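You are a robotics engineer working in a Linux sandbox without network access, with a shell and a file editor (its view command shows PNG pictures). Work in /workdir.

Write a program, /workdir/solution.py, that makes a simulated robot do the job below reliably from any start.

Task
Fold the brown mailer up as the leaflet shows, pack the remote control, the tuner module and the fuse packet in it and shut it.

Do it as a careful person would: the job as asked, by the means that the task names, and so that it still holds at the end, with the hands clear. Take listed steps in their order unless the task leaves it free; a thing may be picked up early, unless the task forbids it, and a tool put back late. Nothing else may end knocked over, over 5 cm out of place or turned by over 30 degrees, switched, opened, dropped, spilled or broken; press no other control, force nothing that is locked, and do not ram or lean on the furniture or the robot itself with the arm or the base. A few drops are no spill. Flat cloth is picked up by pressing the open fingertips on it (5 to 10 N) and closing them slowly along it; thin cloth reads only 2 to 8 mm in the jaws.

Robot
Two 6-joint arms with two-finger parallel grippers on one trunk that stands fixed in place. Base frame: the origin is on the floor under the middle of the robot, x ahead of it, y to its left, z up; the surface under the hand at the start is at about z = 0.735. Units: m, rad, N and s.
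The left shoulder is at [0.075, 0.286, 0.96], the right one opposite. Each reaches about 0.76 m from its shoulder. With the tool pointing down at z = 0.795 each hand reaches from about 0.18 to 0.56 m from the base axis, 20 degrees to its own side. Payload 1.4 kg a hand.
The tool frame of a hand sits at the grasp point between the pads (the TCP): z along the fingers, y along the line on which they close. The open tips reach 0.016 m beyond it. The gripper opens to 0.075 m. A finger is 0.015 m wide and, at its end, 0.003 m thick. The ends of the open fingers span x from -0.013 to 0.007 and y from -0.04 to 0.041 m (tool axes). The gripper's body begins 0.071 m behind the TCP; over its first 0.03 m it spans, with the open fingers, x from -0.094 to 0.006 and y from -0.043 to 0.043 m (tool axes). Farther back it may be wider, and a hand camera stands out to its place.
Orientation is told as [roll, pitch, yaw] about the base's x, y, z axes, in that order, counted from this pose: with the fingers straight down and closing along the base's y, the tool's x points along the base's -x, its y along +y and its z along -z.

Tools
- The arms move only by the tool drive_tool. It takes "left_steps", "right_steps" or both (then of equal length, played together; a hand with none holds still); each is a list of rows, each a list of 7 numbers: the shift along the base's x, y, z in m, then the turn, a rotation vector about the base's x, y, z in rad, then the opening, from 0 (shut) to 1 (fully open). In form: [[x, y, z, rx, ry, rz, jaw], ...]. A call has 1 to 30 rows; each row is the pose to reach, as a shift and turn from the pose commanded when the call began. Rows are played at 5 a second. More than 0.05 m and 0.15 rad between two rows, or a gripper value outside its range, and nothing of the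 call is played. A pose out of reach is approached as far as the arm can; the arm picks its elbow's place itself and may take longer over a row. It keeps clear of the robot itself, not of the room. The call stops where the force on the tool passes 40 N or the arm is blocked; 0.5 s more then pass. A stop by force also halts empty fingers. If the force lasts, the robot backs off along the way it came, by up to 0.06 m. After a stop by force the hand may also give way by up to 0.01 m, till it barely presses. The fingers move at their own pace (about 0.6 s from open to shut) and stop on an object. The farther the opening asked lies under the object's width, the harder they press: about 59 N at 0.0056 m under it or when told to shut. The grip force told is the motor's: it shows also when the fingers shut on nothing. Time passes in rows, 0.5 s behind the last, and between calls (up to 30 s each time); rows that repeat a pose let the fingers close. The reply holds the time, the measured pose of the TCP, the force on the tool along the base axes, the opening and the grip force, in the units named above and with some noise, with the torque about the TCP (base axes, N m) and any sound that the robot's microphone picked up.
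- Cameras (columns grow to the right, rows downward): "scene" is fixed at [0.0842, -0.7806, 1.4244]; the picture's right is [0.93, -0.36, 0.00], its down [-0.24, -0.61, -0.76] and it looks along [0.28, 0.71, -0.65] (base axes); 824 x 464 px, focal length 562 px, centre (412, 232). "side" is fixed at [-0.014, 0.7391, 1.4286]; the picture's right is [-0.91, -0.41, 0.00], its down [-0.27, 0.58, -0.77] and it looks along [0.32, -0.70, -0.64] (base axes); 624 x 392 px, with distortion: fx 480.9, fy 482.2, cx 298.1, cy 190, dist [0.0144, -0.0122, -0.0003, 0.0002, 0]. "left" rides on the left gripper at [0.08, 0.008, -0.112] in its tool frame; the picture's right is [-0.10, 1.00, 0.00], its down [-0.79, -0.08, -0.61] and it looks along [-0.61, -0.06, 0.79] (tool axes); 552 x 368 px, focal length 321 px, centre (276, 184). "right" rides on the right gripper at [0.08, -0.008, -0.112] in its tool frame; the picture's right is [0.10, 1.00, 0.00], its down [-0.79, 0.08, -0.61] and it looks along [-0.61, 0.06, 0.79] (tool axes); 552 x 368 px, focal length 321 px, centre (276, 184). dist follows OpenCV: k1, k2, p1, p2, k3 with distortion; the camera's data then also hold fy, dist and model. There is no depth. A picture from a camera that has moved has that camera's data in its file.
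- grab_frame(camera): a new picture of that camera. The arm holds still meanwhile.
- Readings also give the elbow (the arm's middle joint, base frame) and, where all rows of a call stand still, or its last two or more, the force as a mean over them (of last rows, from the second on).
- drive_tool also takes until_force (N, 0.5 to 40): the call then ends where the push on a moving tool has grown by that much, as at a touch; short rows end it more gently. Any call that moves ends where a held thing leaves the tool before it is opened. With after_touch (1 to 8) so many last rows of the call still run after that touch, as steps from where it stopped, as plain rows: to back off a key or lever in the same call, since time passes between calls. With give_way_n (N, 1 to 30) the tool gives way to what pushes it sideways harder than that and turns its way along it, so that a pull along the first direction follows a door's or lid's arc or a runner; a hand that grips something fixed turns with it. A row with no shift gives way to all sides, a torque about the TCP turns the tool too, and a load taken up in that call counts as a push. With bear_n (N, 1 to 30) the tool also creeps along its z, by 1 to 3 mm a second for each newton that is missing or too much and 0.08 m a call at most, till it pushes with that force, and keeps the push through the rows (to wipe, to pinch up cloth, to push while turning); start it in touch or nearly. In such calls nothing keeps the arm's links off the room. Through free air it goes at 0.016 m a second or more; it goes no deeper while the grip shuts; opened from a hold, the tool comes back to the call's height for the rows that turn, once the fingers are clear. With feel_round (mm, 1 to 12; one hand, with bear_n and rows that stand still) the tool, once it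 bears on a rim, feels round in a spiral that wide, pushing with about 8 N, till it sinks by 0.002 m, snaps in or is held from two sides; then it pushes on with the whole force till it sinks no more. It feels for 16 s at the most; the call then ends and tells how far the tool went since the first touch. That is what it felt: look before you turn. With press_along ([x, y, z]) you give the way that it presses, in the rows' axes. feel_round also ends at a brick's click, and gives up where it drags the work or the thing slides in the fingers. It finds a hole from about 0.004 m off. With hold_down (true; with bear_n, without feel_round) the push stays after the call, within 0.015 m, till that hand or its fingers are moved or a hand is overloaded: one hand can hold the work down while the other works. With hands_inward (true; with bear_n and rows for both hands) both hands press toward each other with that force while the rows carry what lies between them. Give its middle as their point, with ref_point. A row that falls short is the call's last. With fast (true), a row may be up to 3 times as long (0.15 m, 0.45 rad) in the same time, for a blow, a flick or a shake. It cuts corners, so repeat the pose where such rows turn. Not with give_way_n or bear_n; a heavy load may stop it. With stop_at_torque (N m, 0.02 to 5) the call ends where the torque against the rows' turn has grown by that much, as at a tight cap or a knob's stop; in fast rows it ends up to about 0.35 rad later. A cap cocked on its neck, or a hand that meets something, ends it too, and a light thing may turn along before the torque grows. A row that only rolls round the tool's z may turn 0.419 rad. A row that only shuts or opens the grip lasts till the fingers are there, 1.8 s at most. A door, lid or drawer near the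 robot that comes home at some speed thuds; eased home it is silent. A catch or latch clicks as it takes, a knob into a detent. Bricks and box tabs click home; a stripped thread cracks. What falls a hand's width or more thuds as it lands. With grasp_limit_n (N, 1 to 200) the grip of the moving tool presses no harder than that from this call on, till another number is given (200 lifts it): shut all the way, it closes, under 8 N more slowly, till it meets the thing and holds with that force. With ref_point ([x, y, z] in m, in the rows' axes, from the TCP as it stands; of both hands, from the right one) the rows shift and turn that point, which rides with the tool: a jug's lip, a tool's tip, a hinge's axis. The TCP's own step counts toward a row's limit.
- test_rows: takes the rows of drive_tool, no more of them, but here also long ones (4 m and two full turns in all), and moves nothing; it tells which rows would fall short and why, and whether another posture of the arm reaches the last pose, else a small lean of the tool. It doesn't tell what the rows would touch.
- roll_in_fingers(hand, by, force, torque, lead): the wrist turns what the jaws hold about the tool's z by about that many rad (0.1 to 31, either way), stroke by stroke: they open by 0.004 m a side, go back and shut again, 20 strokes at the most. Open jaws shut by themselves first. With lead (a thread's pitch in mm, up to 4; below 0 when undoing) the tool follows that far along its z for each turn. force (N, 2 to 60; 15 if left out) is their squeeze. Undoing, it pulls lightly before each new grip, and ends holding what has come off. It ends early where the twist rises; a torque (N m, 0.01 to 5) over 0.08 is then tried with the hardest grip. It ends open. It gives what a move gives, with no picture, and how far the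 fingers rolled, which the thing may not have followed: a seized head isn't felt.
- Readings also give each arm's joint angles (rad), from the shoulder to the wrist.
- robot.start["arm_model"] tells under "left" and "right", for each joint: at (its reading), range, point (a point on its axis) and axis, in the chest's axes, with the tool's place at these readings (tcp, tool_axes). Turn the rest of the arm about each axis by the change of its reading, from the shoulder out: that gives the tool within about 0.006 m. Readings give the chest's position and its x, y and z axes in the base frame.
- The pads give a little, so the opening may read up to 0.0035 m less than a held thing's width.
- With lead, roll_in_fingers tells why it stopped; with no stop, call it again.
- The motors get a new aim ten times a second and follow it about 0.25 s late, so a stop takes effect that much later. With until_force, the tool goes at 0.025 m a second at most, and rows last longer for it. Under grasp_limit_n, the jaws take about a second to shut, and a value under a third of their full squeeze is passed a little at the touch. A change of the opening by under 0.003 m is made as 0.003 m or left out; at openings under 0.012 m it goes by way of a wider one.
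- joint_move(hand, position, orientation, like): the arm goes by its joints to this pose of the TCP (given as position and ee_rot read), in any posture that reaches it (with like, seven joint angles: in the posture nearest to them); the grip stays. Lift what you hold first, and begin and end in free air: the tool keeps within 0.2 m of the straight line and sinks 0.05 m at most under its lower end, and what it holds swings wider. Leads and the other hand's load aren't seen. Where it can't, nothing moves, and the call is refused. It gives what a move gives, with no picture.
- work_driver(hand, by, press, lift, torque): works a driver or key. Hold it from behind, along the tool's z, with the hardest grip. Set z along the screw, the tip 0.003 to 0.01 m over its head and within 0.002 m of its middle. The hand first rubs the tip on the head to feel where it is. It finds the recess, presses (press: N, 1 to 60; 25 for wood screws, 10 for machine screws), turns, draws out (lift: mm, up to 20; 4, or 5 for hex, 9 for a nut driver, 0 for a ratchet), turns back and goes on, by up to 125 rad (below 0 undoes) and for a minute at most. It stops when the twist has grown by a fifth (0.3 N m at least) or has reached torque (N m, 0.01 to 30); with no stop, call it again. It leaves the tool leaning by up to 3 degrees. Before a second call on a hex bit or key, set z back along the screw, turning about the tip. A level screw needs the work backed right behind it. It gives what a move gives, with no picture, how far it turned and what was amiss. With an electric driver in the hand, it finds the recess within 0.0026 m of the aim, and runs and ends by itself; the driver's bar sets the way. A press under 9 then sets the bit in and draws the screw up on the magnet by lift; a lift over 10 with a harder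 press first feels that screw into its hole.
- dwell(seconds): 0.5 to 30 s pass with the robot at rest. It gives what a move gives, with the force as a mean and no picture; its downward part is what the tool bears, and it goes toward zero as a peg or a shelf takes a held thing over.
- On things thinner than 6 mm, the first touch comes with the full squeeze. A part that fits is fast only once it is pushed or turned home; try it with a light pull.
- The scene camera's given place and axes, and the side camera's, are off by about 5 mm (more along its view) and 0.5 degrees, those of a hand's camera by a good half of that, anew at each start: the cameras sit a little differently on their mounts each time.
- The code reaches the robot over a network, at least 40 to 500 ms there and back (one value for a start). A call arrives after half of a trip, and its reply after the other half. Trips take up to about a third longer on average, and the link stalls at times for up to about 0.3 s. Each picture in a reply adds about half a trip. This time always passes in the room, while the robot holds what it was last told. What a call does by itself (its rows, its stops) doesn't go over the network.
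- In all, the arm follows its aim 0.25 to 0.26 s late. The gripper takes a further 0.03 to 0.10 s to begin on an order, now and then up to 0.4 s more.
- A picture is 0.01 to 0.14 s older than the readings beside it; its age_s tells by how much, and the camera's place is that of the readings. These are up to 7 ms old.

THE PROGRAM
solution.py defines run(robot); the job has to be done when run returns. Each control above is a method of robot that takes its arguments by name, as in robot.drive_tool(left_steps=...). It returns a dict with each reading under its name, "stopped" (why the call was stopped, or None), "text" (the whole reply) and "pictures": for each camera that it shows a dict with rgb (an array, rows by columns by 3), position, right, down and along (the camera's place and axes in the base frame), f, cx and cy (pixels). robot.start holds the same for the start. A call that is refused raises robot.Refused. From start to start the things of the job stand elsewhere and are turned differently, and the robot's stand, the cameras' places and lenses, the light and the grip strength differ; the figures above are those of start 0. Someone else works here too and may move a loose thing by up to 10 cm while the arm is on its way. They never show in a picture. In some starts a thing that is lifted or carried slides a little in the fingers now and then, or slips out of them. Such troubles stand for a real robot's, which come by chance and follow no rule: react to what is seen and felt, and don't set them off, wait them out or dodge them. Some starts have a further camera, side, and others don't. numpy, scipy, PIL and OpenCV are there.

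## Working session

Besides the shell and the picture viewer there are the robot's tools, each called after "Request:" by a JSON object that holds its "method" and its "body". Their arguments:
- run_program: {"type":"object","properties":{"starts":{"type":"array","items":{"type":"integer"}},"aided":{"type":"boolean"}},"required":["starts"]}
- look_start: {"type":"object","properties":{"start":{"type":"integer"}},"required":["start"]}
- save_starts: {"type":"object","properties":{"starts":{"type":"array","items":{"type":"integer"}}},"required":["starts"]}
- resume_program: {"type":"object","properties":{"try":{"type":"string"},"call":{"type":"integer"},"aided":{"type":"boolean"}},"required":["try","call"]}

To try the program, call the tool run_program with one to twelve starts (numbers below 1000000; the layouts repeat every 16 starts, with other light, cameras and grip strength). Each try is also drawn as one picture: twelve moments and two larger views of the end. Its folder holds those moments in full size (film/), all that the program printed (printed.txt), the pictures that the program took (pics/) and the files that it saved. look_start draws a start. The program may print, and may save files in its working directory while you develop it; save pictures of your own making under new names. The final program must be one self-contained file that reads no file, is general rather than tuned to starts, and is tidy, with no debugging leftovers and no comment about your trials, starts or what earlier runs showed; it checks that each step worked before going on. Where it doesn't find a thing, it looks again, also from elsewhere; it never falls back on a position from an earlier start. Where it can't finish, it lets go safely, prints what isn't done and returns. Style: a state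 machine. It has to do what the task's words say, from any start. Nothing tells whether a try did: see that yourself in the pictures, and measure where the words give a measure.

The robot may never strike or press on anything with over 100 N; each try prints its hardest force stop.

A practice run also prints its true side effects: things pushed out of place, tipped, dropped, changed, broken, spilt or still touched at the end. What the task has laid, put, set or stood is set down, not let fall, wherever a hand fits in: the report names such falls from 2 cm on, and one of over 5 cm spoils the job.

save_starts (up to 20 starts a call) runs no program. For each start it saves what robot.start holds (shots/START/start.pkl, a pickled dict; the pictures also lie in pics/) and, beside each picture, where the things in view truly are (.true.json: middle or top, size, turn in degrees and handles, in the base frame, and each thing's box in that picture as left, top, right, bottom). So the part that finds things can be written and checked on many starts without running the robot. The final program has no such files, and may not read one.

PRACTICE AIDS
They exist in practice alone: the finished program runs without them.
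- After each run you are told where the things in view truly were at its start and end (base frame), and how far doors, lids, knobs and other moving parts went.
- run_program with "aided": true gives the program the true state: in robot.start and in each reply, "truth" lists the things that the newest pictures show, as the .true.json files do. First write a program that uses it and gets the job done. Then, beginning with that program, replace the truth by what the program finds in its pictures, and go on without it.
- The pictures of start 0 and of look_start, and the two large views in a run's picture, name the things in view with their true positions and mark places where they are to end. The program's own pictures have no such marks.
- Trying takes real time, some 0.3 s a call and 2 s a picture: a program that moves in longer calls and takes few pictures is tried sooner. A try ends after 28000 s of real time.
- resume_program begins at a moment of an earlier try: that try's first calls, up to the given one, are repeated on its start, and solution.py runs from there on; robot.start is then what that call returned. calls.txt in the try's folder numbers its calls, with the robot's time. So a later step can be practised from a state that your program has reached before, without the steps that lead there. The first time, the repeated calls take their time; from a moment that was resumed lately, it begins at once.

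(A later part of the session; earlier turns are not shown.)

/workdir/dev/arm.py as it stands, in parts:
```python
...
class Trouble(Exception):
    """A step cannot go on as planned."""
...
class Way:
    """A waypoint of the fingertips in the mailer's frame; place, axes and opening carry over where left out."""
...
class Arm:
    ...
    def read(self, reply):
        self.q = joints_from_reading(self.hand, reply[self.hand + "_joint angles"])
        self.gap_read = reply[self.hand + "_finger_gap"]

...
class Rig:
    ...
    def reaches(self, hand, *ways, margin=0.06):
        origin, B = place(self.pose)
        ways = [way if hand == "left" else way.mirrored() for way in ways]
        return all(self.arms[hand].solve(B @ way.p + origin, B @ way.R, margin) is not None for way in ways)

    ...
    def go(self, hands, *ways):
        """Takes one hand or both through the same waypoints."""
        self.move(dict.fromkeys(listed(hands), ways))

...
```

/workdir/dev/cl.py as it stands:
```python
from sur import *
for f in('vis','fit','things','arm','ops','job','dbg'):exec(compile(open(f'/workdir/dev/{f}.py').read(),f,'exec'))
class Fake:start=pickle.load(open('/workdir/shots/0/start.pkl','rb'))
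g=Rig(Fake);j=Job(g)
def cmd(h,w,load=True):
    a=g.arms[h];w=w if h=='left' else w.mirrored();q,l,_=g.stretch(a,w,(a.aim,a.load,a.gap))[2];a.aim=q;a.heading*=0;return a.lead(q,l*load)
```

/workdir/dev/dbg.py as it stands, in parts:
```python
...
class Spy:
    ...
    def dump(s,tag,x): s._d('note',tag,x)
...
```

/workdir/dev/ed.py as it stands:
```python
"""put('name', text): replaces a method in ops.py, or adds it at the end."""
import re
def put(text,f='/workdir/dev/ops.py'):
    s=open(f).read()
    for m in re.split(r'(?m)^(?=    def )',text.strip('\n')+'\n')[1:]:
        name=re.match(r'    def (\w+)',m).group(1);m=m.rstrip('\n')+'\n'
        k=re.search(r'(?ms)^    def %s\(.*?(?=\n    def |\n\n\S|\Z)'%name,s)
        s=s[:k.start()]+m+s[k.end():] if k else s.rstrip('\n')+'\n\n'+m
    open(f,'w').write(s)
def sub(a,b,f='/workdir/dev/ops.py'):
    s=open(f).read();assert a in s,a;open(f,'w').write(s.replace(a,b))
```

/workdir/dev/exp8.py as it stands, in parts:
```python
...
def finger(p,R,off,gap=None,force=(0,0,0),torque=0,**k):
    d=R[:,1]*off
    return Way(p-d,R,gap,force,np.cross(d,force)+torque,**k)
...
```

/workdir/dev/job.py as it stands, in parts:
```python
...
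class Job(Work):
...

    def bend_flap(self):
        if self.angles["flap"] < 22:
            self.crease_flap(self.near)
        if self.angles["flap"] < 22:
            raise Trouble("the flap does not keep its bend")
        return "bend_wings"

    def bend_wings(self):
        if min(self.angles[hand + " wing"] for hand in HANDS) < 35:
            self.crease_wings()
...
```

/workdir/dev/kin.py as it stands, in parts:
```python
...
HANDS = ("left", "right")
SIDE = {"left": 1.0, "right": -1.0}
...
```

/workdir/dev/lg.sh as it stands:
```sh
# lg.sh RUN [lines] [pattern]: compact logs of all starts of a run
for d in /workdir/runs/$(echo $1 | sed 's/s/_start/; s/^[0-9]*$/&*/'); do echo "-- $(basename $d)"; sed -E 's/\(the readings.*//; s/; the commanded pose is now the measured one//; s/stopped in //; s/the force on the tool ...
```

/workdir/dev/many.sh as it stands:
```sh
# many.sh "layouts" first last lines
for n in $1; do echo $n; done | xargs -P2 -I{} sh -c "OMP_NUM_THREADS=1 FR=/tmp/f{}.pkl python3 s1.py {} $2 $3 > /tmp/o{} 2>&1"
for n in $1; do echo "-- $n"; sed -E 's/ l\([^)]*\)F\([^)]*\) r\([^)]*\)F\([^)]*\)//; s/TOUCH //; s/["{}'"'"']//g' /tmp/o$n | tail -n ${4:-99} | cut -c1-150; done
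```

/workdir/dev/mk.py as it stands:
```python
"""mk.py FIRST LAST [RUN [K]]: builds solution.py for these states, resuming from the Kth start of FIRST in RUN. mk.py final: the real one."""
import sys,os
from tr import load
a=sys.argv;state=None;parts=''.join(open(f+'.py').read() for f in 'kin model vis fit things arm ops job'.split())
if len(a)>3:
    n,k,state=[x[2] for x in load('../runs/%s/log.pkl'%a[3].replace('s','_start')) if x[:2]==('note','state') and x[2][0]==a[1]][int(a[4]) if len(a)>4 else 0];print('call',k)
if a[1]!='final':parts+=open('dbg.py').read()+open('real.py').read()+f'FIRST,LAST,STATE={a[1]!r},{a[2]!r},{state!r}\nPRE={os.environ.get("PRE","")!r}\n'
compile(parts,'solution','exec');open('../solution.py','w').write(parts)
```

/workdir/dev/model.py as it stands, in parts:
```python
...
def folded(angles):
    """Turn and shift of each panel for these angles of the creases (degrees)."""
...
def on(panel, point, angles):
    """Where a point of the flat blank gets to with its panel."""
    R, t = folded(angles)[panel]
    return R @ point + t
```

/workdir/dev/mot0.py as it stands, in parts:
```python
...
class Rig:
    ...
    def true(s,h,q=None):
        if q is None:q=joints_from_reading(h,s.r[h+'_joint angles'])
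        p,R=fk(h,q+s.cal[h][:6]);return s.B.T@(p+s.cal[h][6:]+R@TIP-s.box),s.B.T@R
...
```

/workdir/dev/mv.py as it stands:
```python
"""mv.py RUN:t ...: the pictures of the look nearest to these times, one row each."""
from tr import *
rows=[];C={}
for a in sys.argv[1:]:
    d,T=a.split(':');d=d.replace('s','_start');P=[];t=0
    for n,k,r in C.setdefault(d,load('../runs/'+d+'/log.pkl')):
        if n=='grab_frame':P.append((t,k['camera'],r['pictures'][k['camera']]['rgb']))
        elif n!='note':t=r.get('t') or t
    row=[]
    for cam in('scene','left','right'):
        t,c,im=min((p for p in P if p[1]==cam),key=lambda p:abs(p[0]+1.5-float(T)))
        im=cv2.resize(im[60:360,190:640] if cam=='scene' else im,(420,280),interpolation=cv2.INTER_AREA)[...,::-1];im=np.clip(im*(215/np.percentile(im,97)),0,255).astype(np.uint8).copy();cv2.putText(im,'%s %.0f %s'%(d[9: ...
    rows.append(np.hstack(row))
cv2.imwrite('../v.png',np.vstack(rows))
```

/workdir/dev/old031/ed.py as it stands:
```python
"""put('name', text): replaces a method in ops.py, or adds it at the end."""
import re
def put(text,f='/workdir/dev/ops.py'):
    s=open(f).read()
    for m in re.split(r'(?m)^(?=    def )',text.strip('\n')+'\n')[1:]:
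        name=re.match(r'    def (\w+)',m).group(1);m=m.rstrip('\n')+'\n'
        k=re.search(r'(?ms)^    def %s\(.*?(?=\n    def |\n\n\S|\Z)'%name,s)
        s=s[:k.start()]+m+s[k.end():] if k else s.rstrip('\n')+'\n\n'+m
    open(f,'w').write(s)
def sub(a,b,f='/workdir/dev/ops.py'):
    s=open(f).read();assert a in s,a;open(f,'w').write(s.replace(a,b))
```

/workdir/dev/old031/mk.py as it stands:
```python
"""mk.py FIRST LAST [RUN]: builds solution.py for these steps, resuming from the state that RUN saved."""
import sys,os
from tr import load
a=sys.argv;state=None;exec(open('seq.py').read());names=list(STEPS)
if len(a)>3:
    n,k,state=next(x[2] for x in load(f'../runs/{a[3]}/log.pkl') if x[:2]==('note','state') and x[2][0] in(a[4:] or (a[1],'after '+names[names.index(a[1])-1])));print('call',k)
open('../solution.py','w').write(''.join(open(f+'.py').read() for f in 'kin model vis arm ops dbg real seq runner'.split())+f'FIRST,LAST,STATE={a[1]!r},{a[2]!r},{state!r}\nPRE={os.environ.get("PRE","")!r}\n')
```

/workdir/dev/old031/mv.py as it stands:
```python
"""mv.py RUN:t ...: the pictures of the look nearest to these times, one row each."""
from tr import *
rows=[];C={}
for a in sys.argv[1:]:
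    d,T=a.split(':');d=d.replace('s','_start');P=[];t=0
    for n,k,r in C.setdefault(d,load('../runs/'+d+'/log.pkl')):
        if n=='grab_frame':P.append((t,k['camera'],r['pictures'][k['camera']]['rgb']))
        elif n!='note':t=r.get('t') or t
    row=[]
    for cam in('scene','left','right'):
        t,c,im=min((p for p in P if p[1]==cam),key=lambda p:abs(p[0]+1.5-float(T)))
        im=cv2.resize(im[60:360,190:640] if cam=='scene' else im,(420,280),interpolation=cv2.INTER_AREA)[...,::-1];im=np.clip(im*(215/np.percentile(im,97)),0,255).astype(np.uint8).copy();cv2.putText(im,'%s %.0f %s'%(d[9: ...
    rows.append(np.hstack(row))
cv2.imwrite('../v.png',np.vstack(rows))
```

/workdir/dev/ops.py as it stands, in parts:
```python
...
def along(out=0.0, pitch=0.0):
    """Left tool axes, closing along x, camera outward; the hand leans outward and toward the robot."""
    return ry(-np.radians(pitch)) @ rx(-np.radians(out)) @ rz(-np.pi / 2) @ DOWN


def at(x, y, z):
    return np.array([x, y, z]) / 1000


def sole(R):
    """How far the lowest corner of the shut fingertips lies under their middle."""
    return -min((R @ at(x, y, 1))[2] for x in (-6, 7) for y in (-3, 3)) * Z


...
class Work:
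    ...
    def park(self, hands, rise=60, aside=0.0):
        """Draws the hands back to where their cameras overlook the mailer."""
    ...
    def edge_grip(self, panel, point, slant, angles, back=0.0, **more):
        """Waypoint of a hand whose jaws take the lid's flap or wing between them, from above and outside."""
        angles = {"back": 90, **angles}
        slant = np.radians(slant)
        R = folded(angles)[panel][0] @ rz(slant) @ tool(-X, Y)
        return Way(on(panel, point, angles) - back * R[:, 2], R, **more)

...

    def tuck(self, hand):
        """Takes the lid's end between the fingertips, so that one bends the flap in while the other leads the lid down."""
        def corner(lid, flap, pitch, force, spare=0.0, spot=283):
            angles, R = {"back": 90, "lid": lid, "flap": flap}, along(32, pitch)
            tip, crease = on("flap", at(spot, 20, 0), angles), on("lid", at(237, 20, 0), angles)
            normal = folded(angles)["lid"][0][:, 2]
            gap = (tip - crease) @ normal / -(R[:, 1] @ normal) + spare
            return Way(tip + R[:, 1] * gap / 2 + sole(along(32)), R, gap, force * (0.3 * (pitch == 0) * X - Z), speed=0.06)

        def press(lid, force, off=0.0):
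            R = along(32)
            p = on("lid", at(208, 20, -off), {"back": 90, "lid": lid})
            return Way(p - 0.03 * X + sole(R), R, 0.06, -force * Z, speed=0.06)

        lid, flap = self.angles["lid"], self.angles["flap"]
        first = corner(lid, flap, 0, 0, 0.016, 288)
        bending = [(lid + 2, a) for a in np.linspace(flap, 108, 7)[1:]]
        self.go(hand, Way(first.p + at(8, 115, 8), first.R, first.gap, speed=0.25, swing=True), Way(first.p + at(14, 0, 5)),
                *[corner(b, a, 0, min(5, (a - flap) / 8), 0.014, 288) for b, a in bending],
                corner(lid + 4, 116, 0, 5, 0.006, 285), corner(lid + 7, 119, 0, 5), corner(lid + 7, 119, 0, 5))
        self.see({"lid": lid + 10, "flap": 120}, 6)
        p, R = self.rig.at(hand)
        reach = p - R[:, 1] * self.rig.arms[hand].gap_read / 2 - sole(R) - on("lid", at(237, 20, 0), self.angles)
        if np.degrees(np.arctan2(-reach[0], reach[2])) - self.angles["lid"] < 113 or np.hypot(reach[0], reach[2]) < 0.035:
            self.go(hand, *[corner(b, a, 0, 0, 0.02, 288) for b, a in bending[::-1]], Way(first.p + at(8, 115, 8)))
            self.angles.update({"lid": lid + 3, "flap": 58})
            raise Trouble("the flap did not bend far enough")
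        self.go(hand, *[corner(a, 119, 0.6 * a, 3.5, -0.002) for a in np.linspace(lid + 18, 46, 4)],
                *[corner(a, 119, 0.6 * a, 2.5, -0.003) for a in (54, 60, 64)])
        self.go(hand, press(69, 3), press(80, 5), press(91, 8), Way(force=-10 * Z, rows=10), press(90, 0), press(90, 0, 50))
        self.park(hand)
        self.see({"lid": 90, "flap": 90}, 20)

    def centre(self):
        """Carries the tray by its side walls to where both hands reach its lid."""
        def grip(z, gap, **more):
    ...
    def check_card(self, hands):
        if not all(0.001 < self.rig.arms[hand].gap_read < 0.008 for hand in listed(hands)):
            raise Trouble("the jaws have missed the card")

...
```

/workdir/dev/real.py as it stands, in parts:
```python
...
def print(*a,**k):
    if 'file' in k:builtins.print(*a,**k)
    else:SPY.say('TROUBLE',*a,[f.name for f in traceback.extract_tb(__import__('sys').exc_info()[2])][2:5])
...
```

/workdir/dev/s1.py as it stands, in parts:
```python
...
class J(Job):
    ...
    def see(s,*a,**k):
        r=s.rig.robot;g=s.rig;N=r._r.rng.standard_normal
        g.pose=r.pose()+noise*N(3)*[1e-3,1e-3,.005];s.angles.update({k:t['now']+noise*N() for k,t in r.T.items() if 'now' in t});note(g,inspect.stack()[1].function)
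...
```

```bash
cd /workdir/dev; cat s1.py; cat st.py; python3 - <<'EOF'
from ed import *
put('''
    def crease_flap(self, hand, force):
        """Turns the flap over in the jaws as far as the wrist goes, then opens them and pushes on with the upper finger."""
        def grip(flap, back=0.0, lid=0.0, **more):
            return self.edge_grip("flap", at(277, 35, 1.5), 50, {"flap": flap, "lid": lid}, back, **more)

        def push(flap, gap, share=1.0, rows=2):
            R, load = grip(74).R, share * force * (0.3 * X - Z)
            upper = R[:, 1] * np.sign(R[2, 1]) * (gap - 3) / 2000
            return Way(grip(flap).p - upper, R, gap / 1000, load, np.cross(upper, load), speed=0.06, rows=rows)

        lid, flap = self.angles["lid"], min(self.angles["flap"], 74 - self.angles["lid"])
        self.go(hand, Way(at(-10, 200, 250), speed=0.25), grip(flap, 0.08, lid, gap=0.06, speed=0.25, swing=True),
                grip(flap, 0, lid), Way(gap=0, rows=4))
        self.check_card(hand)
        self.go(hand, *[grip(a, 0, b, force=(1, 0, -5), torque=-0.22 * Y) for a, b in np.linspace((flap, lid), (74, 0), 8)])
        self.go(hand, push(74, 14), push(85, 26), push(98, 36), push(110, 42), push(110, 42, rows=3))
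        self.go(hand, push(90, 36, 0.4), push(74, 32, 0), grip(58), grip(58, 0.07), Way(at(-40, 190, 230), speed=0.25))
        self.park(hand, 0)
        self.see({"lid": 0, "flap": 58})
''')
put('''
    def bend_flap(self):
        for force in (5.5, 6.5, 8):
            if self.angles["flap"] < 48 or self.angles["lid"] > 12:
                self.crease_flap(self.near, force)
        if self.angles["flap"] < 30:
            raise Trouble("the flap does not keep its bend")
        return "bend_wings"
''','job.py')
put('''
    def tuck(self, hand):
        """Takes the lid's end between the fingertips, so that one bends the flap in while the other leads the lid down."""
        def corner(lid, flap, pitch, force, spare=0.0, spot=283):
            angles, R = {"back": 90, "lid": lid, "flap": flap}, along(32, pitch)
            tip, crease = on("flap", at(spot, 20, 0), angles), on("lid", at(237, 20, 0), angles)
            normal = folded(angles)["lid"][0][:, 2]
            gap = (tip - crease) @ normal / -(R[:, 1] @ normal) + spare
            backward = np.interp(flap, (55, 90), (0, 0.28)) * (pitch == 0)
            return Way(tip + R[:, 1] * gap / 2 + sole(along(32)), R, gap, force * (backward * X - Z), speed=0.06)

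        def press(lid, force, off=0.0):
            R = along(32)
            p = on("lid", at(208, 20, -off), {"back": 90, "lid": lid})
            return Way(p - 0.03 * X + sole(R), R, 0.06, -force * Z, speed=0.06)

        lid, flap = self.angles["lid"], self.angles["flap"]
        first = corner(lid, flap, 0, 0, 0.016, 288)
        bending = [(lid + 2, a) for a in np.linspace(flap, 108, 6)[1:]]
        self.go(hand, Way(first.p + at(0, 115, 14), first.R, first.gap, speed=0.25, swing=True), Way(first.p + at(4, 0, 12)), first,
                *[corner(b, a, 0, min(5, (a - flap) / 6), 0.014, 288) for b, a in bending],
                corner(lid + 4, 116, 0, 5, 0.006, 285), corner(lid + 7, 119, 0, 5), corner(lid + 7, 119, 0, 5))
        self.see({"lid": lid + 10, "flap": 120}, 6)
        p, R = self.rig.at(hand)
        reach = p - R[:, 1] * self.rig.arms[hand].gap_read / 2 - sole(R) - on("lid", at(237, 20, 0), self.angles)
        if np.degrees(np.arctan2(-reach[0], reach[2])) - self.angles["lid"] < 113 or np.hypot(reach[0], reach[2]) < 0.035:
            self.go(hand, *[corner(b, a, 0, 0, 0.02, 288) for b, a in bending[::-1]], Way(first.p + at(0, 115, 14)))
            self.angles.update({"lid": lid + 8, "flap": 58})
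            raise Trouble("the flap did not bend far enough")
        self.go(hand, *[corner(a, 119, 0.6 * a, 3.5, -0.002) for a in np.linspace(lid + 18, 46, 4)],
                *[corner(a, 119, 0.6 * a, 2.5, -0.003) for a in (54, 60, 64)])
        self.go(hand, press(69, 3), press(80, 5), press(91, 8), Way(force=-10 * Z, rows=10), press(90, 0), press(90, 0, 50))
        self.park(hand)
        self.see({"lid": 90, "flap": 90}, 20)
''')
EOF
ls /tmp/*.pkl | head -50
```

```text
"""s1.py LAYOUT FIRST LAST: runs these states in the surrogate, from the saved state before FIRST."""
from sur import *
import inspect,traceback
for f in('vis','fit','things','arm','ops','job','dbg'):exec(compile(open(f'/workdir/dev/{f}.py').read(),f,'exec'))
class J(Job):
    def locate(s,views,n,centre,reach,floor=BOARD_Z):
        t=s.rig.robot.T[n];return (np.array([*t['centre'][:2],floor+.002]),np.radians(t['yaw']+90)) if np.linalg.norm(t['centre'][:2]-centre[:2])<reach else None
    def pry(s,hands,hinge,inward,*a,**k):
        Job.pry(s,hands,hinge,inward,*a,**k)
        if inward[0] and sim.angles()['front']<3:sim.setbox({'front':24});s.rig.robot.dwell(seconds=.2)
    def see(s,*a,**k):
        r=s.rig.robot;g=s.rig;N=r._r.rng.standard_normal
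        g.pose=r.pose()+noise*N(3)*[1e-3,1e-3,.005];s.angles.update({k:t['now']+noise*N() for k,t in r.T.items() if 'now' in t});note(g,inspect.stack()[1].function)
n=int(sys.argv[1]);names=list(STATES);a=names.index(sys.argv[2]);b=names.index(sys.argv[3]);noise=float(os.environ.get('NOISE',0));TRIES=int(os.environ.get('TRIES',1))
sim=Sim(n,seed=n);sim.every=.2;g=Rig(Spy(sim,sys.stdout));j=J(g);g.pose=g.robot.pose();g.look=lambda c:None
for h,arm in g.arms.items():arm.errors[6:9]=noise*1e-3*sim.rng.standard_normal(3);g.resync(h)
j.park(HANDS,0)
MF=('qpos_spring','jnt_stiffness','dof_damping','actuator_forcerange');DF=('qpos','qvel','ctrl');SF=('cmd','gap','hist','peak','latched')
if a>1:
    M,D,t,Ss,g.arms,g.pose,jd=pickle.load(open(f'/tmp/st_{n}_{names[a]}.pkl','rb'));sim.d.time=t;sim.__dict__.update(Ss);j.__dict__.update(jd);sim.frames=[]
    for k in MF:getattr(sim.m,k)[:]=M[k]
    for k in DF:getattr(sim.d,k)[:]=D[k]
    g.take(g.robot.dwell(seconds=.1));g.robot.angles()
def wrap(name,f):
    def state(s):
        pickle.dump(({k:getattr(sim.m,k).copy() for k in MF},{k:getattr(sim.d,k).copy() for k in DF},sim.d.time,{k:getattr(sim,k) for k in SF},g.arms,g.pose,{k:v for k,v in j.__dict__.items() if k not in('rig','go')}),open(f'/tmp/st_{n}_{name}.pkl','wb'))
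        if names.index(name)>b:sys.exit()
        try:return f(s)
        except Trouble as e:print('TROUBLE',[f'{f.name}:{f.lineno}' for f in traceback.extract_tb(e.__traceback__) if f.filename=='ops']);raise
    return state
for k in names:setattr(J,k,wrap(k,getattr(J,k)))
exec(os.environ.get('PRE',''))
try:print('END',j.work(names[a]))
finally: pickle.dump(sim.frames,open(os.environ.get('FR','/tmp/frames.pkl'),'wb'))
"""Runs the steps in the surrogate."""
from sur import *
import inspect,copy
for f in('vis','arm','ops','dbg'):exec(compile(open(f'/workdir/dev/{f}.py').read(),f,'exec'))
class J(Job):
    noise=0
    def find(s,n):t=s.rig.robot.T[n];return np.array(t['centre'][:2])+getattr(s,'offset',np.zeros(3))[:2],np.radians(t['yaw']+90)
    def pry(s,hands,hinge,inward,*a,**k):
        Job.pry(s,hands,hinge,inward,*a,**k);sim=s.rig.robot._r
        if inward[0] and sim.angles()['front']<3:sim.setbox({'front':24});s.rig.robot.dwell(seconds=.2)
    def see(s,*a,**k):
        r=s.rig.robot;g=s.rig;N=r._r.rng.standard_normal
        g.pose=r.pose()+s.noise*N(3)*[1e-3,1e-3,.005];s.angles.update({k:t['now']+s.noise*N() for k,t in r.T.items() if 'now' in t});note(g,inspect.stack()[1].function)
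def setup(n=0,noise=0,out=sys.stdout,**k):
    sim=Sim(n,**k);sim.every=.2;g=Rig(Spy(sim,out));j=J(g);j.noise=noise;g.pose=g.robot.pose()
    for h,a in g.arms.items():a.errors[6:9]=noise*1e-3*sim.rng.standard_normal(3);g.resync(h)
    j.park(HANDS,0)
    return sim,g,j
/tmp/f0.pkl
/tmp/f1.pkl
/tmp/f10.pkl
/tmp/f11.pkl
/tmp/f12.pkl
/tmp/f13.pkl
/tmp/f14.pkl
/tmp/f15.pkl
/tmp/f2.pkl
/tmp/f3.pkl
/tmp/f4.pkl
/tmp/f5.pkl
/tmp/f6.pkl
/tmp/f7.pkl
/tmp/f8.pkl
/tmp/f9.pkl
/tmp/frames.pkl
/tmp/st_0_back.pkl
/tmp/st_0_clasp.pkl
/tmp/st_0_fear1.pkl
/tmp/st_0_fear2.pkl
/tmp/st_0_flap.pkl
/tmp/st_0_free.pkl
/tmp/st_0_front.pkl
/tmp/st_0_lift1.pkl
/tmp/st_0_pack.pkl
/tmp/st_0_press1.pkl
/tmp/st_0_press2.pkl
/tmp/st_0_roll1.pkl
/tmp/st_0_roll2.pkl
/tmp/st_0_side1.pkl
/tmp/st_0_side2.pkl
/tmp/st_0_span.pkl
/tmp/st_0_tuck.pkl
/tmp/st_0_wings.pkl
/tmp/st_0_wings2.pkl
/tmp/st_10_back.pkl
/tmp/st_10_clasp.pkl
/tmp/st_10_fear1.pkl
/tmp/st_10_fear2.pkl
/tmp/st_10_flap.pkl
/tmp/st_10_free.pkl
/tmp/st_10_front.pkl
/tmp/st_10_lift1.pkl
/tmp/st_10_pack.pkl
/tmp/st_10_press1.pkl
/tmp/st_10_press2.pkl
/tmp/st_10_roll1.pkl
/tmp/st_10_roll2.pkl
/tmp/st_10_side1.pkl
```

```bash
cd /workdir/dev; export PRE="g.robot.verbose=1"; sh many.sh "8 1" bend_flap shut 60 | awk 'NR<=16 || /--/ || /tuck|END|TROUBLE|crease_flap|shutting/'
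```

```text
-- 8
403      l(1,0,-1)3 r(0,0,0)75
408     lid=4 flap=70 l(-0,-1,4)3 r(0,0,0)75
411     flap=133 l(-0,-0,3)42 r(0,0,0)75
415     lid=0 flap=70 l(0,0,0)32 r(0,0,0)75
418      l(0,0,0)75 r(0,0,0)75
418 crease_flap (406,5,-0) 0 
422      l(1,-1,3)3 r(0,1,2)3
428     lw=51 l(-1,0,4)3 r(0,1,2)3
435     rw=51 l(-0,-1,3)3 r(1,1,2)3
437     lw=54 rw=54 l(0,0,0)24 r(0,0,0)24
440      l(0,0,0)75 r(0,0,0)75
440 crease_wings (401,5,-0) -0 
447     lw=161 rw=160 l(-1,1,0)18 r(0,-2,0)18
448      l(-1,1,0)18 r(0,-2,0)18
451     lw=92 rw=91 l(0,0,0)61 r(0,0,0)61
459 tuck (401,5,-0) -1 
472 tuck (400,5,-0) -0 
TROUBLE []
shutting the lid: the lid does not stay shut
END shut
-- 1
441 crease_flap (398,-20,-0) 0 
482 tuck (392,-19,-0) 1 
495 tuck (390,-20,-0) 0 
TROUBLE []
shutting the lid: the lid does not stay shut
END shut
```

```bash
cd /workdir/dev; sed -i 's/for force in (5.5, 6.5, 8):/for force in (4.5, 6, 7.5):/' job.py; PRE="globals().update(FIRST='bend_flap',TRIES=1,MOST_ROWS=6)" python3 mk.py shut shut 033s41
```

```text
call 320
```

Request:
{"method": "resume_program", "body": {"try": "033_start41", "call": 320, "aided": true}}

```text
start 41: the program ran to its end; ended at 640 s after 60 calls; force stops 0; side effects: none; picture: runs/035_start41/film.png
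truly, at the start (base frame, m): brown mailer middle [0.417, -0.02, 0.747], turned -90.0 degrees; remote control middle [0.446, 0.368, 0.754], turned -163.0 degrees; brown mailer inside top [0.421, -0.02, 0.749], turned -90.0 degrees; tuner module middle [0.62, -0.247, 0.754], turned -112.0 degrees; fuse packet middle [0.543, -0.434, 0.754], turned 12.0 degrees; brown mailer left front ear middle [0.326, 0.1, 0.747], turned to -0.0 degrees (shut 90.0, open 0.0); brown mailer right front ear middle [0.326, -0.14, 0.747], turned to -0.0 degrees (shut 90.0, open 0.0); brown mailer right inner wall middle [0.417, -0.231, 0.747], turned to -0.0 degrees (shut 90.0, open 0.0); brown mailer right wall top middle [0.417, -0.193, 0.747], turned to -0.0 degrees (shut 90.0, open 0.0); brown mailer front wall middle [0.325, -0.02, 0.747], turned to 0.0 degrees (shut 90.0, open 0.0); brown mailer right outer wall middle [0.417, -0.154, 0.747], turned to 0.0 degrees (shut 90.0, open 0.0); brown mailer left outer wall middle [0.417, 0.114, 0.747], turned to 0.0 degrees (shut 90.0, open 0.0); brown mailer left wall top middle [0.417, 0.153, 0.747], turned to -0.0 degrees (shut 90.0, open 0.0); brown mailer right back ear middle [0.508, -0.14, 0.747], turned to 0.0 degrees (shut 90.0, open 0.0); brown mailer left inner wall middle [0.417, 0.191, 0.747], turned to -0.0 degrees (shut 90.0, open 0.0); brown mailer left back ear middle [0.508, 0.1, 0.747], turned to 0.0 degrees (shut 90.0, open 0.0)
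truly, at the end (base frame, m): brown mailer middle [0.405, -0.024, 0.747], turned -91.0 degrees; brown mailer right wall top middle [0.404, -0.12, 0.819], turned to 88.4 degrees (shut 90.0, open 0.0); brown mailer left wall top middle [0.407, 0.071, 0.819], turned to 89.0 degrees (shut 90.0, open 0.0); brown mailer right outer wall middle [0.404, -0.123, 0.783], turned to 89.6 degrees (shut 90.0, open 0.0); brown mailer right lid wing middle [0.406, -0.111, 0.79], turned to 89.8 degrees (shut 90.0, open 0.0); brown mailer right inner wall middle [0.404, -0.116, 0.784], turned to 91.0 degrees (shut 90.0, open 0.0); brown mailer left outer wall middle [0.407, 0.074, 0.783], turned to 89.6 degrees (shut 90.0, open 0.0); brown mailer left lid wing middle [0.409, 0.062, 0.79], turned to 90.8 degrees (shut 90.0, open 0.0); brown mailer left inner wall middle [0.407, 0.067, 0.784], turned to 90.4 degrees (shut 90.0, open 0.0); brown mailer lid middle [0.406, -0.024, 0.816], turned to 91.2 degrees (shut 90.0, open 0.0); brown mailer front wall middle [0.349, -0.023, 0.783], turned to 89.3 degrees (shut 90.0, open 0.0); brown mailer back wall middle [0.461, -0.025, 0.783], turned to 91.1 degrees (shut 90.0, open 0.0); black work board middle [0.497, -0.02, 0.74], turned -90.0 degrees
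truly, parts that move: brown mailer left front ear turns from 90 (shut) to 0 (open) degrees: -0 at the start, -0 to -0 on the way, -0 at the end; brown mailer right front ear turns from 90 (shut) to 0 (open) degrees: -0 at the start, -0 to -0 on the way, -0 at the end; brown mailer right inner wall turns from 90 (shut) to 0 (open) degrees: -0 at the start, -0 to 91 on the way, 91 at the end; brown mailer right wall top turns from 90 (shut) to 0 (open) degrees: -0 at the start, -0 to 88.9 on the way, 88.4 at the end; brown mailer front wall turns from 90 (shut) to 0 (open) degrees: 0 at the start, 0 to 89.6 on the way, 89.3 at the end; brown mailer right outer wall turns from 90 (shut) to 0 (open) degrees: 0 at the start, 0 to 89.6 on the way, 89.6 at the end; brown mailer left outer wall turns from 90 (shut) to 0 (open) degrees: 0 at the start, 0 to 89.6 on the way, 89.6 at the end; brown mailer left wall top turns from 90 (shut) to 0 (open) degrees: -0 at the start, -0 to 89.5 on the way, 89 at the end
```

```bash
cd /workdir/dev; cat ../runs/035_start41/log.txt; python3 tips.py 035s41 0 1000 lid flap
```

```text
557 == bend_flap 320
582 crease_flap (408,-22,-1) flap=42
609 crease_flap (407,-22,-1) flap=66
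609 == bend_wings 357
609 == shut 357
618 tuck (407,-22,-1) lid=5 flap=128
640 tuck (406,-22,-1) lid=91 flap=88
640 END done
559 r (5,-138,251) p28 o47 g66 F2,-1,1 lid=-1 flap=33 
561 r (33,-34,218) p36 o56 g60 F-2,-2,-0 lid=-1 flap=33 
563 r (33,-33,217) p36 o56 g2 F-1,-2,0 lid=0 flap=35 
565 r (19,-34,203) p58 o66 g2 F-1,-1,4 lid=1 flap=58 
566 r (11,-34,192) p74 o77 g2 F-0,-0,5 lid=1 flap=74 
568 r (9,-35,170) p77 o79 g36 F-1,-2,7 lid=5 flap=74 
570 r (13,-36,165) p79 o81 g42 F-3,-1,6 lid=4 flap=78 
572 r (10,-35,183) p67 o72 g32 F-2,0,-0 lid=6 flap=58 
574 r (-33,-121,226) p56 o66 g32 F2,1,0 lid=2 flap=42 
575 r (-45,-190,232) p58 o66 g32 F1,2,-2 lid=2 flap=42 
577 r (-46,-202,208) p46 o56 g43 F-2,0,-2 lid=2 flap=42 
579 r (-68,-235,181) p15 o36 g74 F-2,-1,-2 lid=2 flap=42 
579 r (-72,-235,182) p14 o36 g74 F-3,0,-1 lid=2 flap=42 
585 r (15,-161,247) p29 o43 g70 F2,-1,1 lid=2 flap=42 
586 r (5,-67,227) p46 o60 g60 F-1,-1,-0 lid=2 flap=42 
589 r (23,-35,207) p46 o60 g2 F-2,-2,-1 lid=2 flap=43 
590 r (23,-35,207) p46 o60 g2 F-3,-2,0 lid=2 flap=43 
592 r (18,-35,196) p66 o71 g2 F-1,-1,4 lid=1 flap=66 
593 r (17,-36,191) p74 o77 g2 F-0,0,4 lid=1 flap=74 
595 r (12,-37,161) p74 o77 g36 F-1,-0,7 lid=2 flap=95 
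597 r (14,-39,145) p73 o76 g43 F-2,-2,7 lid=4 flap=123 
599 r (13,-35,182) p66 o72 g34 F-1,1,-0 lid=-0 flap=72 
600 r (-29,-121,228) p56 o66 g34 F1,2,-0 lid=-0 flap=66 
602 r (-40,-191,233) p58 o66 g34 F0,1,-1 lid=-0 flap=66 
604 r (-37,-203,211) p46 o56 g42 F-2,0,-0 lid=-0 flap=66 
605 r (-62,-236,181) p15 o36 g75 F-2,-0,-2 lid=-0 flap=66 
606 r (-67,-235,180) p13 o36 g75 F-2,0,-1 lid=-0 flap=66 
611 r (44,-108,220) p-0 o32 g64 F-2,0,-1 lid=-0 flap=66 
612 r (43,-19,205) p-1 o32 g64 F4,1,1 lid=0 flap=71 
614 r (30,-22,153) p-1 o31 g51 F3,2,2 lid=2 flap=122 
616 r (30,-22,152) p0 o31 g42 F3,1,3 lid=5 flap=128 
620 r (-3,-21,133) p24 o34 g40 F2,-0,4 lid=29 flap=129 
622 r (-22,-21,92) p39 o39 g42 F-1,-1,6 lid=62 flap=128 
623 r (-23,-20,92) p39 o39 g42 F-1,-0,4 lid=62 flap=128 
626 r (-45,-22,103) p7 o32 g58 F-0,-1,2 lid=65 flap=106 
627 r (-52,-22,72) p1 o31 g60 F1,-1,11 lid=91 flap=88 
629 r (-52,-23,71) p1 o31 g60 F-1,-0,13 lid=91 flap=88 
631 r (-53,-23,88) p0 o31 g60 F1,-0,-1 lid=91 flap=88 
633 r (-53,-24,127) p1 o31 g60 F0,-1,-1 lid=91 flap=88 
634 r (-46,-65,189) p1 o33 g60 F2,2,1 lid=91 flap=88 
636 r (-58,-235,181) p16 o36 g75 F2,0,0 lid=91 flap=88 
```

```bash
cd /workdir/dev
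sed -i 's/for force in (4.5, 6, 7.5):/for force in (5.7, 6.5, 7.5):/' job.py; sh lg.sh 033 200 'front_wall|front_up|overfold|TROUBLE|! +[^ hr]|! row.*[0-9] N' | grep -v shutting | cut -c1-150
```

```text
-- 033_start32
180 front_wall (372,-15,0) front=5
196 front_wall (372,-15,0) front=22
213 overfold_front (372,-15,0) front=76
-- 033_start33
216 ! row 30 (right hand):  40 N 
277 front_wall (391,-98,-3) front=4
292 front_wall (391,-98,-3) front=20
292 TROUBLE raising the front wall: the front wall does not come off the board ['front_up', 'front_wall']
326 front_wall (391,-98,-3) front=26
342 overfold_front (392,-97,-3) front=76
464 ! row 2 (left hand):  40 N 
606 TROUBLE packing the three things: the remote control is not squarely in the jaws ['pack', 'pick', 'check_held']
-- 033_start34
207 ! row 27 (right hand):  40 N 
221 ! row 18 (right hand):  40 N 
224 ! row 10 (right hand):  40 N 
226 ! row 6 (right hand):  40 N 
226 TROUBLE raising the front wall: row 6 (right hand):  40 N 
267 ! row 26 (right hand):  40 N 
306 front_wall (394,-81,-3) front=19
321 front_wall (394,-81,-3) front=28
337 overfold_front (394,-81,-3) front=76
-- 033_start35
166 ! row 30 (left hand):  40 N 
188 front_wall (353,116,1) front=21
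202 front_wall (353,116,1) front=28
217 overfold_front (353,116,1) front=76 ?rbe+5
339 ! row 2 (left hand):  40 N 
346 ! row 2 (left hand):  40 N 
536 TROUBLE packing the three things: the tuner module is not seen in the tray ['pack', 'straighten']
564 TROUBLE packing the three things: the tuner module is not seen in the tray ['pack', 'straighten']
592 TROUBLE packing the three things: the tuner module is not seen in the tray ['pack', 'straighten']
620 TROUBLE packing the three things: the tuner module is not seen in the tray ['pack', 'straighten']
-- 033_start36
169 front_wall (356,-15,2) front=8
184 front_wall (356,-15,2) front=23
200 overfold_front (357,-15,2) front=76
510 TROUBLE packing the three things: the fuse packet is not squarely in the jaws ['pack', 'pick', 'check_held']
-- 033_start37
150 front_up (386,-24,0)  ?lbe+5
164 front_wall (386,-24,0) front=9 ?lbe+6
178 front_wall (387,-24,0) front=26 ?lbe+6
192 overfold_front (387,-24,0) front=76 ?lbe+6
-- 033_start38
203 front_wall (357,-58,2) front=4
220 front_wall (357,-58,2) front=20
237 front_wall (357,-58,2) front=27
255 overfold_front (357,-58,2) front=77
-- 033_start39
209 front_wall (388,-20,0) front=10
225 front_wall (389,-20,0) front=29
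241 overfold_front (389,-20,0) front=76
-- 033_start40
161 front_wall (353,12,0) front=8
175 front_wall (353,12,0) front=24
190 overfold_front (353,12,1) front=76
-- 033_start41
166 front_up (388,-18,-1)  ?ri-6
179 front_wall (389,-18,-1) front=12 ?ri-6
193 front_wall (389,-18,-1) front=29 ?ri-7
208 overfold_front (389,-18,-1) front=76 ?ri-7
```

```bash
cd /workdir/dev; grep -A12 '== front_up' ../runs/033_start33/log.txt | head -14 | cut -c1-100;  python3 tips.py 033s33 170 292 front | grep -E '^[0-9]+ (r|l \(-1[0-9][0-9],[0-9]+,[0-3]?[0-9]\))'; echo; python3 tips.py 033s34 172 306 front | grep -E '^[0-9]+ (r|l \(-1[0-9][0-9],[0-9]+,-?[0-3]?[0-9]\))'
```

```text
172 == front_up 94
180 front_up (385,-97,-2) 
194 front_wall (386,-98,-2) 
209 front_wall (386,-98,-2) 
216 ! stopped in row 30 (right hand): the force on the tool passed its limit at 40 N (the readings a
225 front_wall (387,-98,-2) 
240 front_wall (387,-99,-2) 
247 ! stopped in row 30 (left hand): the arm was blocked (hand on something outside); the commanded 
263 front_wall (391,-98,-3) 
277 front_wall (391,-98,-3) front=4
292 front_wall (391,-98,-3) front=20
292 TROUBLE raising the front wall: the front wall does not come off the board ['front_up', 'front_w
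304 work (391,-98,-3) 
304 == front_up 165
172 r (-61,-207,184) p9 o20 g75 F1,-0,1 front=-0 
177 r (49,-30,-1) p-2 o38 g69 F-0,-1,26 front=-0 
216 l (-113,25,15) p-2 o20 g0 F-2,0,-1 front=0 stop
247 l (-120,31,20) p-10 o19 g0 F-0,0,-0 front=-0 stop
248 l (-112,34,20) p-9 o19 g0 F0,1,-0 r (55,-32,5) p-0 o37 g69 F-2,-1,8 front=-0 
284 l (-115,28,34) p-6 o20 g0 F-9,-1,-1 front=31 

193 r (-65,-208,184) p8 o20 g75 F2,-0,1 front=-0 
198 r (48,-28,0) p-2 o37 g69 F1,-1,25 front=0 
207 l (-121,24,18) p-7 o21 g0 F-0,-0,2 front=0 stop
221 l (-137,31,-6) p-14 o20 g0 F0,-1,0 front=0 stop
224 l (-134,31,-2) p-14 o20 g0 F-0,2,0 r (53,-29,6) p-1 o38 g69 F-1,-1,6 front=0 stop
226 l (-121,28,19) p-13 o21 g0 F0,0,0 r (55,-31,6) p-1 o38 g69 F-0,-1,6 front=0 stop
228 l (-120,26,19) p-13 o21 g30 F0,-0,1 r (55,-30,6) p-1 o38 g69 F0,0,3 front=0 
244 r (49,-28,0) p-2 o38 g69 F2,-0,25 front=0 
267 l (-138,32,-4) p-15 o20 g0 F0,1,0 front=0 stop
```

```bash
cd /workdir/dev; for s in 32 33 34 35 36 37 38 39 40 41; do echo -n "$s: "; grep ' front_wall ' ../runs/033_start$s/log.txt | awk '{printf "%s %s | ", $3, $4}'; echo; done; python3 - <<'EOF'
import json,glob
for n in range(16):
    f=glob.glob(f'/workdir/shots/{n}/pics/*scene.true.json')[0];T=json.load(open(f));T=T if isinstance(T,list) else T.get('things',T)
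    o=[]
    for t in T:
        if t['name'] in('brown mailer','remote control','tuner module','fuse packet'):
            c=t.get('centre') or t.get('middle');o.append('%s(%.0f,%.0f)'%(t['name'][:3],c[0]*1e3,c[1]*1e3))
    print(n,*o)
EOF
```

```text
32: (372,-15,0) front=5 | (372,-15,0) front=22 | 
33: (386,-98,-2)  | (386,-98,-2)  | (387,-98,-2)  | (387,-99,-2)  | (391,-98,-3)  | (391,-98,-3) front=4 | (391,-98,-3) front=20 | (391,-98,-3) front=26 | 
34: (388,-81,-1)  | (391,-81,-2)  | (392,-81,-2)  | (394,-81,-3)  | (394,-81,-3) front=19 | (394,-81,-3) front=28 | 
35: (353,116,1)  | (353,116,1) front=21 | (353,116,1) front=28 | 
36: (356,-15,2) front=8 | (356,-15,2) front=23 | 
37: (386,-24,0) front=9 | (387,-24,0) front=26 | 
38: (357,-58,2) front=4 | (357,-58,2) front=20 | (357,-58,2) front=27 | 
39: (388,-20,0) front=10 | (389,-20,0) front=29 | 
40: (353,12,0) front=8 | (353,12,0) front=24 | 
41: (389,-18,-1) front=12 | (389,-18,-1) front=29 | 
0 bro(317,-20) rem(418,393) tun(506,-393) fus(272,-408)
1 bro(409,-105) rem(395,272) tun(574,-333) fus(409,-456)
2 bro(410,-87) rem(469,340) tun(599,-318) fus(389,-507)
3 bro(362,100) rem(403,491) tun(561,-256) fus(282,-236)
4 bro(317,-20) rem(407,367) tun(477,-262) fus(402,-429)
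5 bro(417,-20) rem(424,367) tun(599,-338) fus(553,-439)
6 bro(310,-45) rem(323,356) tun(469,-282) fus(266,-371)
7 bro(412,-28) rem(399,334) tun(544,-389) fus(380,-353)
8 bro(360,5) rem(419,387) tun(575,-282) fus(358,-346)
9 bro(417,-20) rem(446,368) tun(620,-247) fus(543,-434)
10 bro(461,-34) rem(477,343) tun(625,-382) fus(419,-420)
11 bro(361,-5) rem(348,371) tun(524,-369) fus(392,-407)
12 bro(367,-20) rem(410,402) tun(517,-240) fus(377,-439)
13 bro(361,-2) rem(435,416) tun(471,-368) fus(304,-357)
14 bro(367,-70) rem(370,340) tun(579,-333) fus(450,-409)
15 bro(412,40) rem(466,417) tun(615,-301) fus(444,-306)
```

```bash
cd /workdir/dev; python3 tips.py 033s33 600 610; python3 tips.py 033s33 626 632; python3 tips.py 033s36 504 512; python3 mv.py 033s40:475 033s35:536 033s36:506 033s35:496
```

```text
600 l (-33,289,149) p17 o36 g74 F-2,-1,-1 
602 l (-13,332,58) p1 o4 g74 F-2,1,1 
606 l (-13,302,23) p0 o4 g32 F0,1,-1 
607 l (-13,302,24) p0 o4 g34 F0,-0,-1 r (-54,-236,185) p16 o36 g74 F-1,-0,-1 stop
610 l (-14,302,24) p0 o4 g34 F0,-1,-2 r (-54,-236,185) p16 o36 g74 F-1,2,-0 
626 l (-17,333,58) p1 o5 g75 F-2,1,1 
630 l (-16,301,24) p0 o4 g41 F-1,1,-2 
506 r (-49,-402,57) p5 o-1 g74 F-3,1,0 
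510 r (-29,-414,26) p5 o-1 g32 F0,0,-1 
```

View /workdir/v.png

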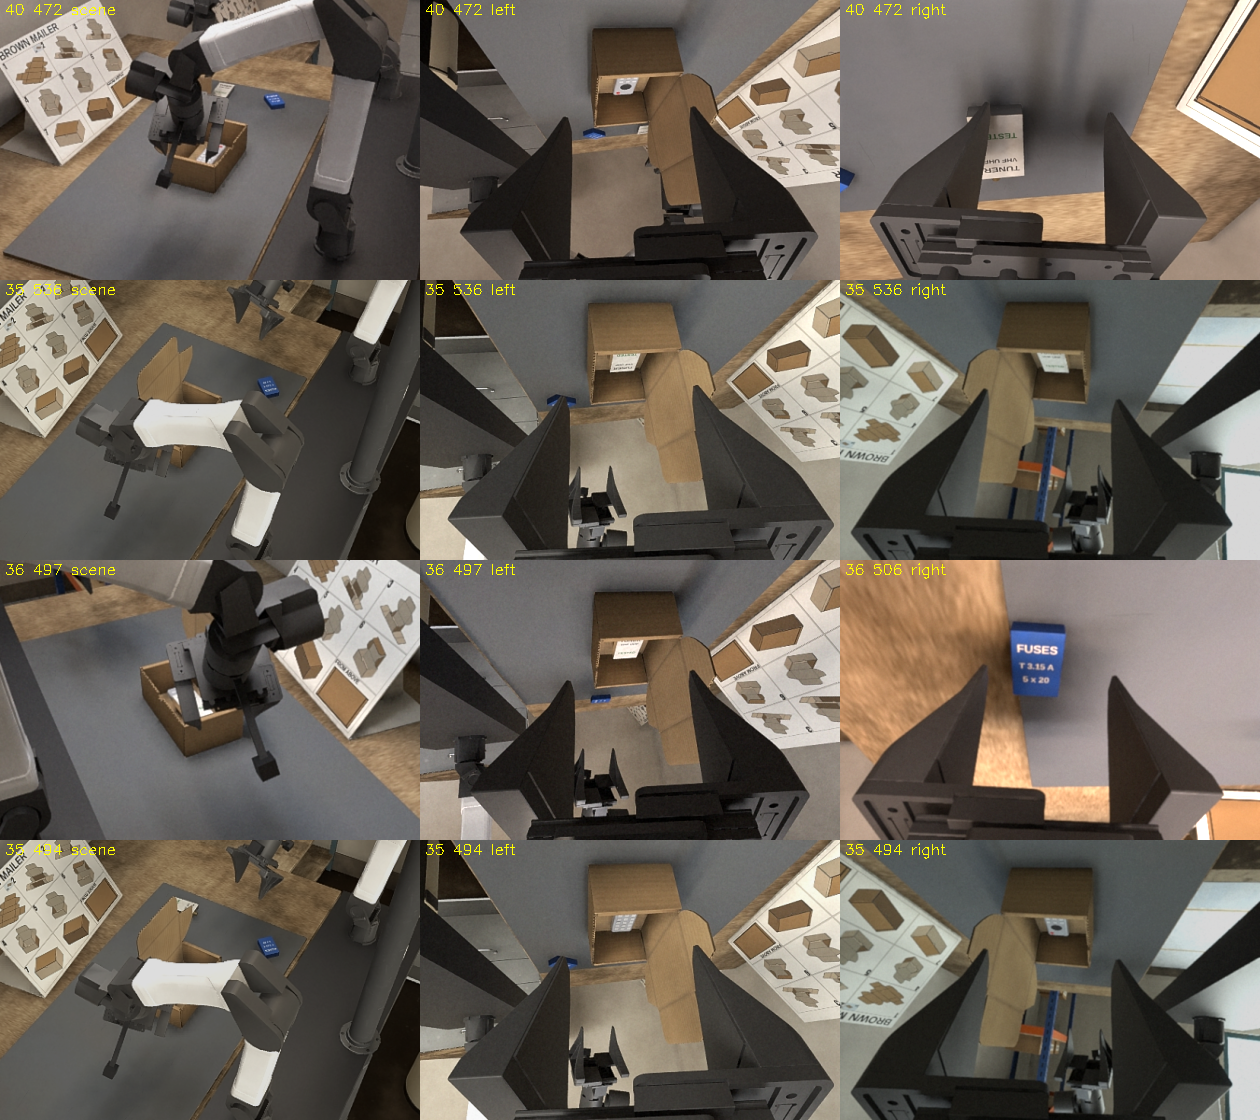

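```bash
cd /workdir/dev; python3 - <<'EOF'
exec(open('cl.py').read())
from tr import load
E=[]
for s in range(32,42):
    see=next(r for n,k,r in load(f'../runs/033_start{s}/log.pkl') if (n,k)==('note','see'));E.append({h:see['arms'][h][2] for h in HANDS})
pickle.dump(E,open('/tmp/errors.pkl','wb'))
def xmax(w,y):
    o=[]
    for e in E:
        for h in HANDS:
            g.arms[h].errors=e[h]
            for x in np.arange(.36,.52,.002):
                g.pose=np.array([x,y*SIDE[h],0])
                if not g.reaches(h,w,margin=.03):break
            o.append(x)
    return '%.3f/%.3f'%(min(o),np.median(o))
for name,p in (('side62',at(43,135,219)),('over62',at(47,20,217)),('side45',at(50,135,230)),('over45',at(54,20,228))):
    print(name,*['o%d,p%d:%s'%(o,pi,xmax(Way(p,along(o,pi)),0)) for o,pi in ((32,0),(40,0),(48,0),(32,10),(40,10))])
EOF
```

```text
side62 o32,p0:0.416/0.474 o40,p0:0.432/0.488 o48,p0:0.444/0.500 o32,p10:0.490/0.520 o40,p10:0.498/0.520
over62 o32,p0:0.408/0.448 o40,p0:0.438/0.471 o48,p0:0.456/0.491 o32,p10:0.460/0.494 o40,p10:0.480/0.513
side45 o32,p0:0.396/0.457 o40,p0:0.412/0.472 o48,p0:0.426/0.485 o32,p10:0.474/0.515 o40,p10:0.484/0.520
over45 o32,p0:0.392/0.434 o40,p0:0.422/0.457 o48,p0:0.444/0.479 o32,p10:0.448/0.480 o40,p10:0.466/0.501
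```

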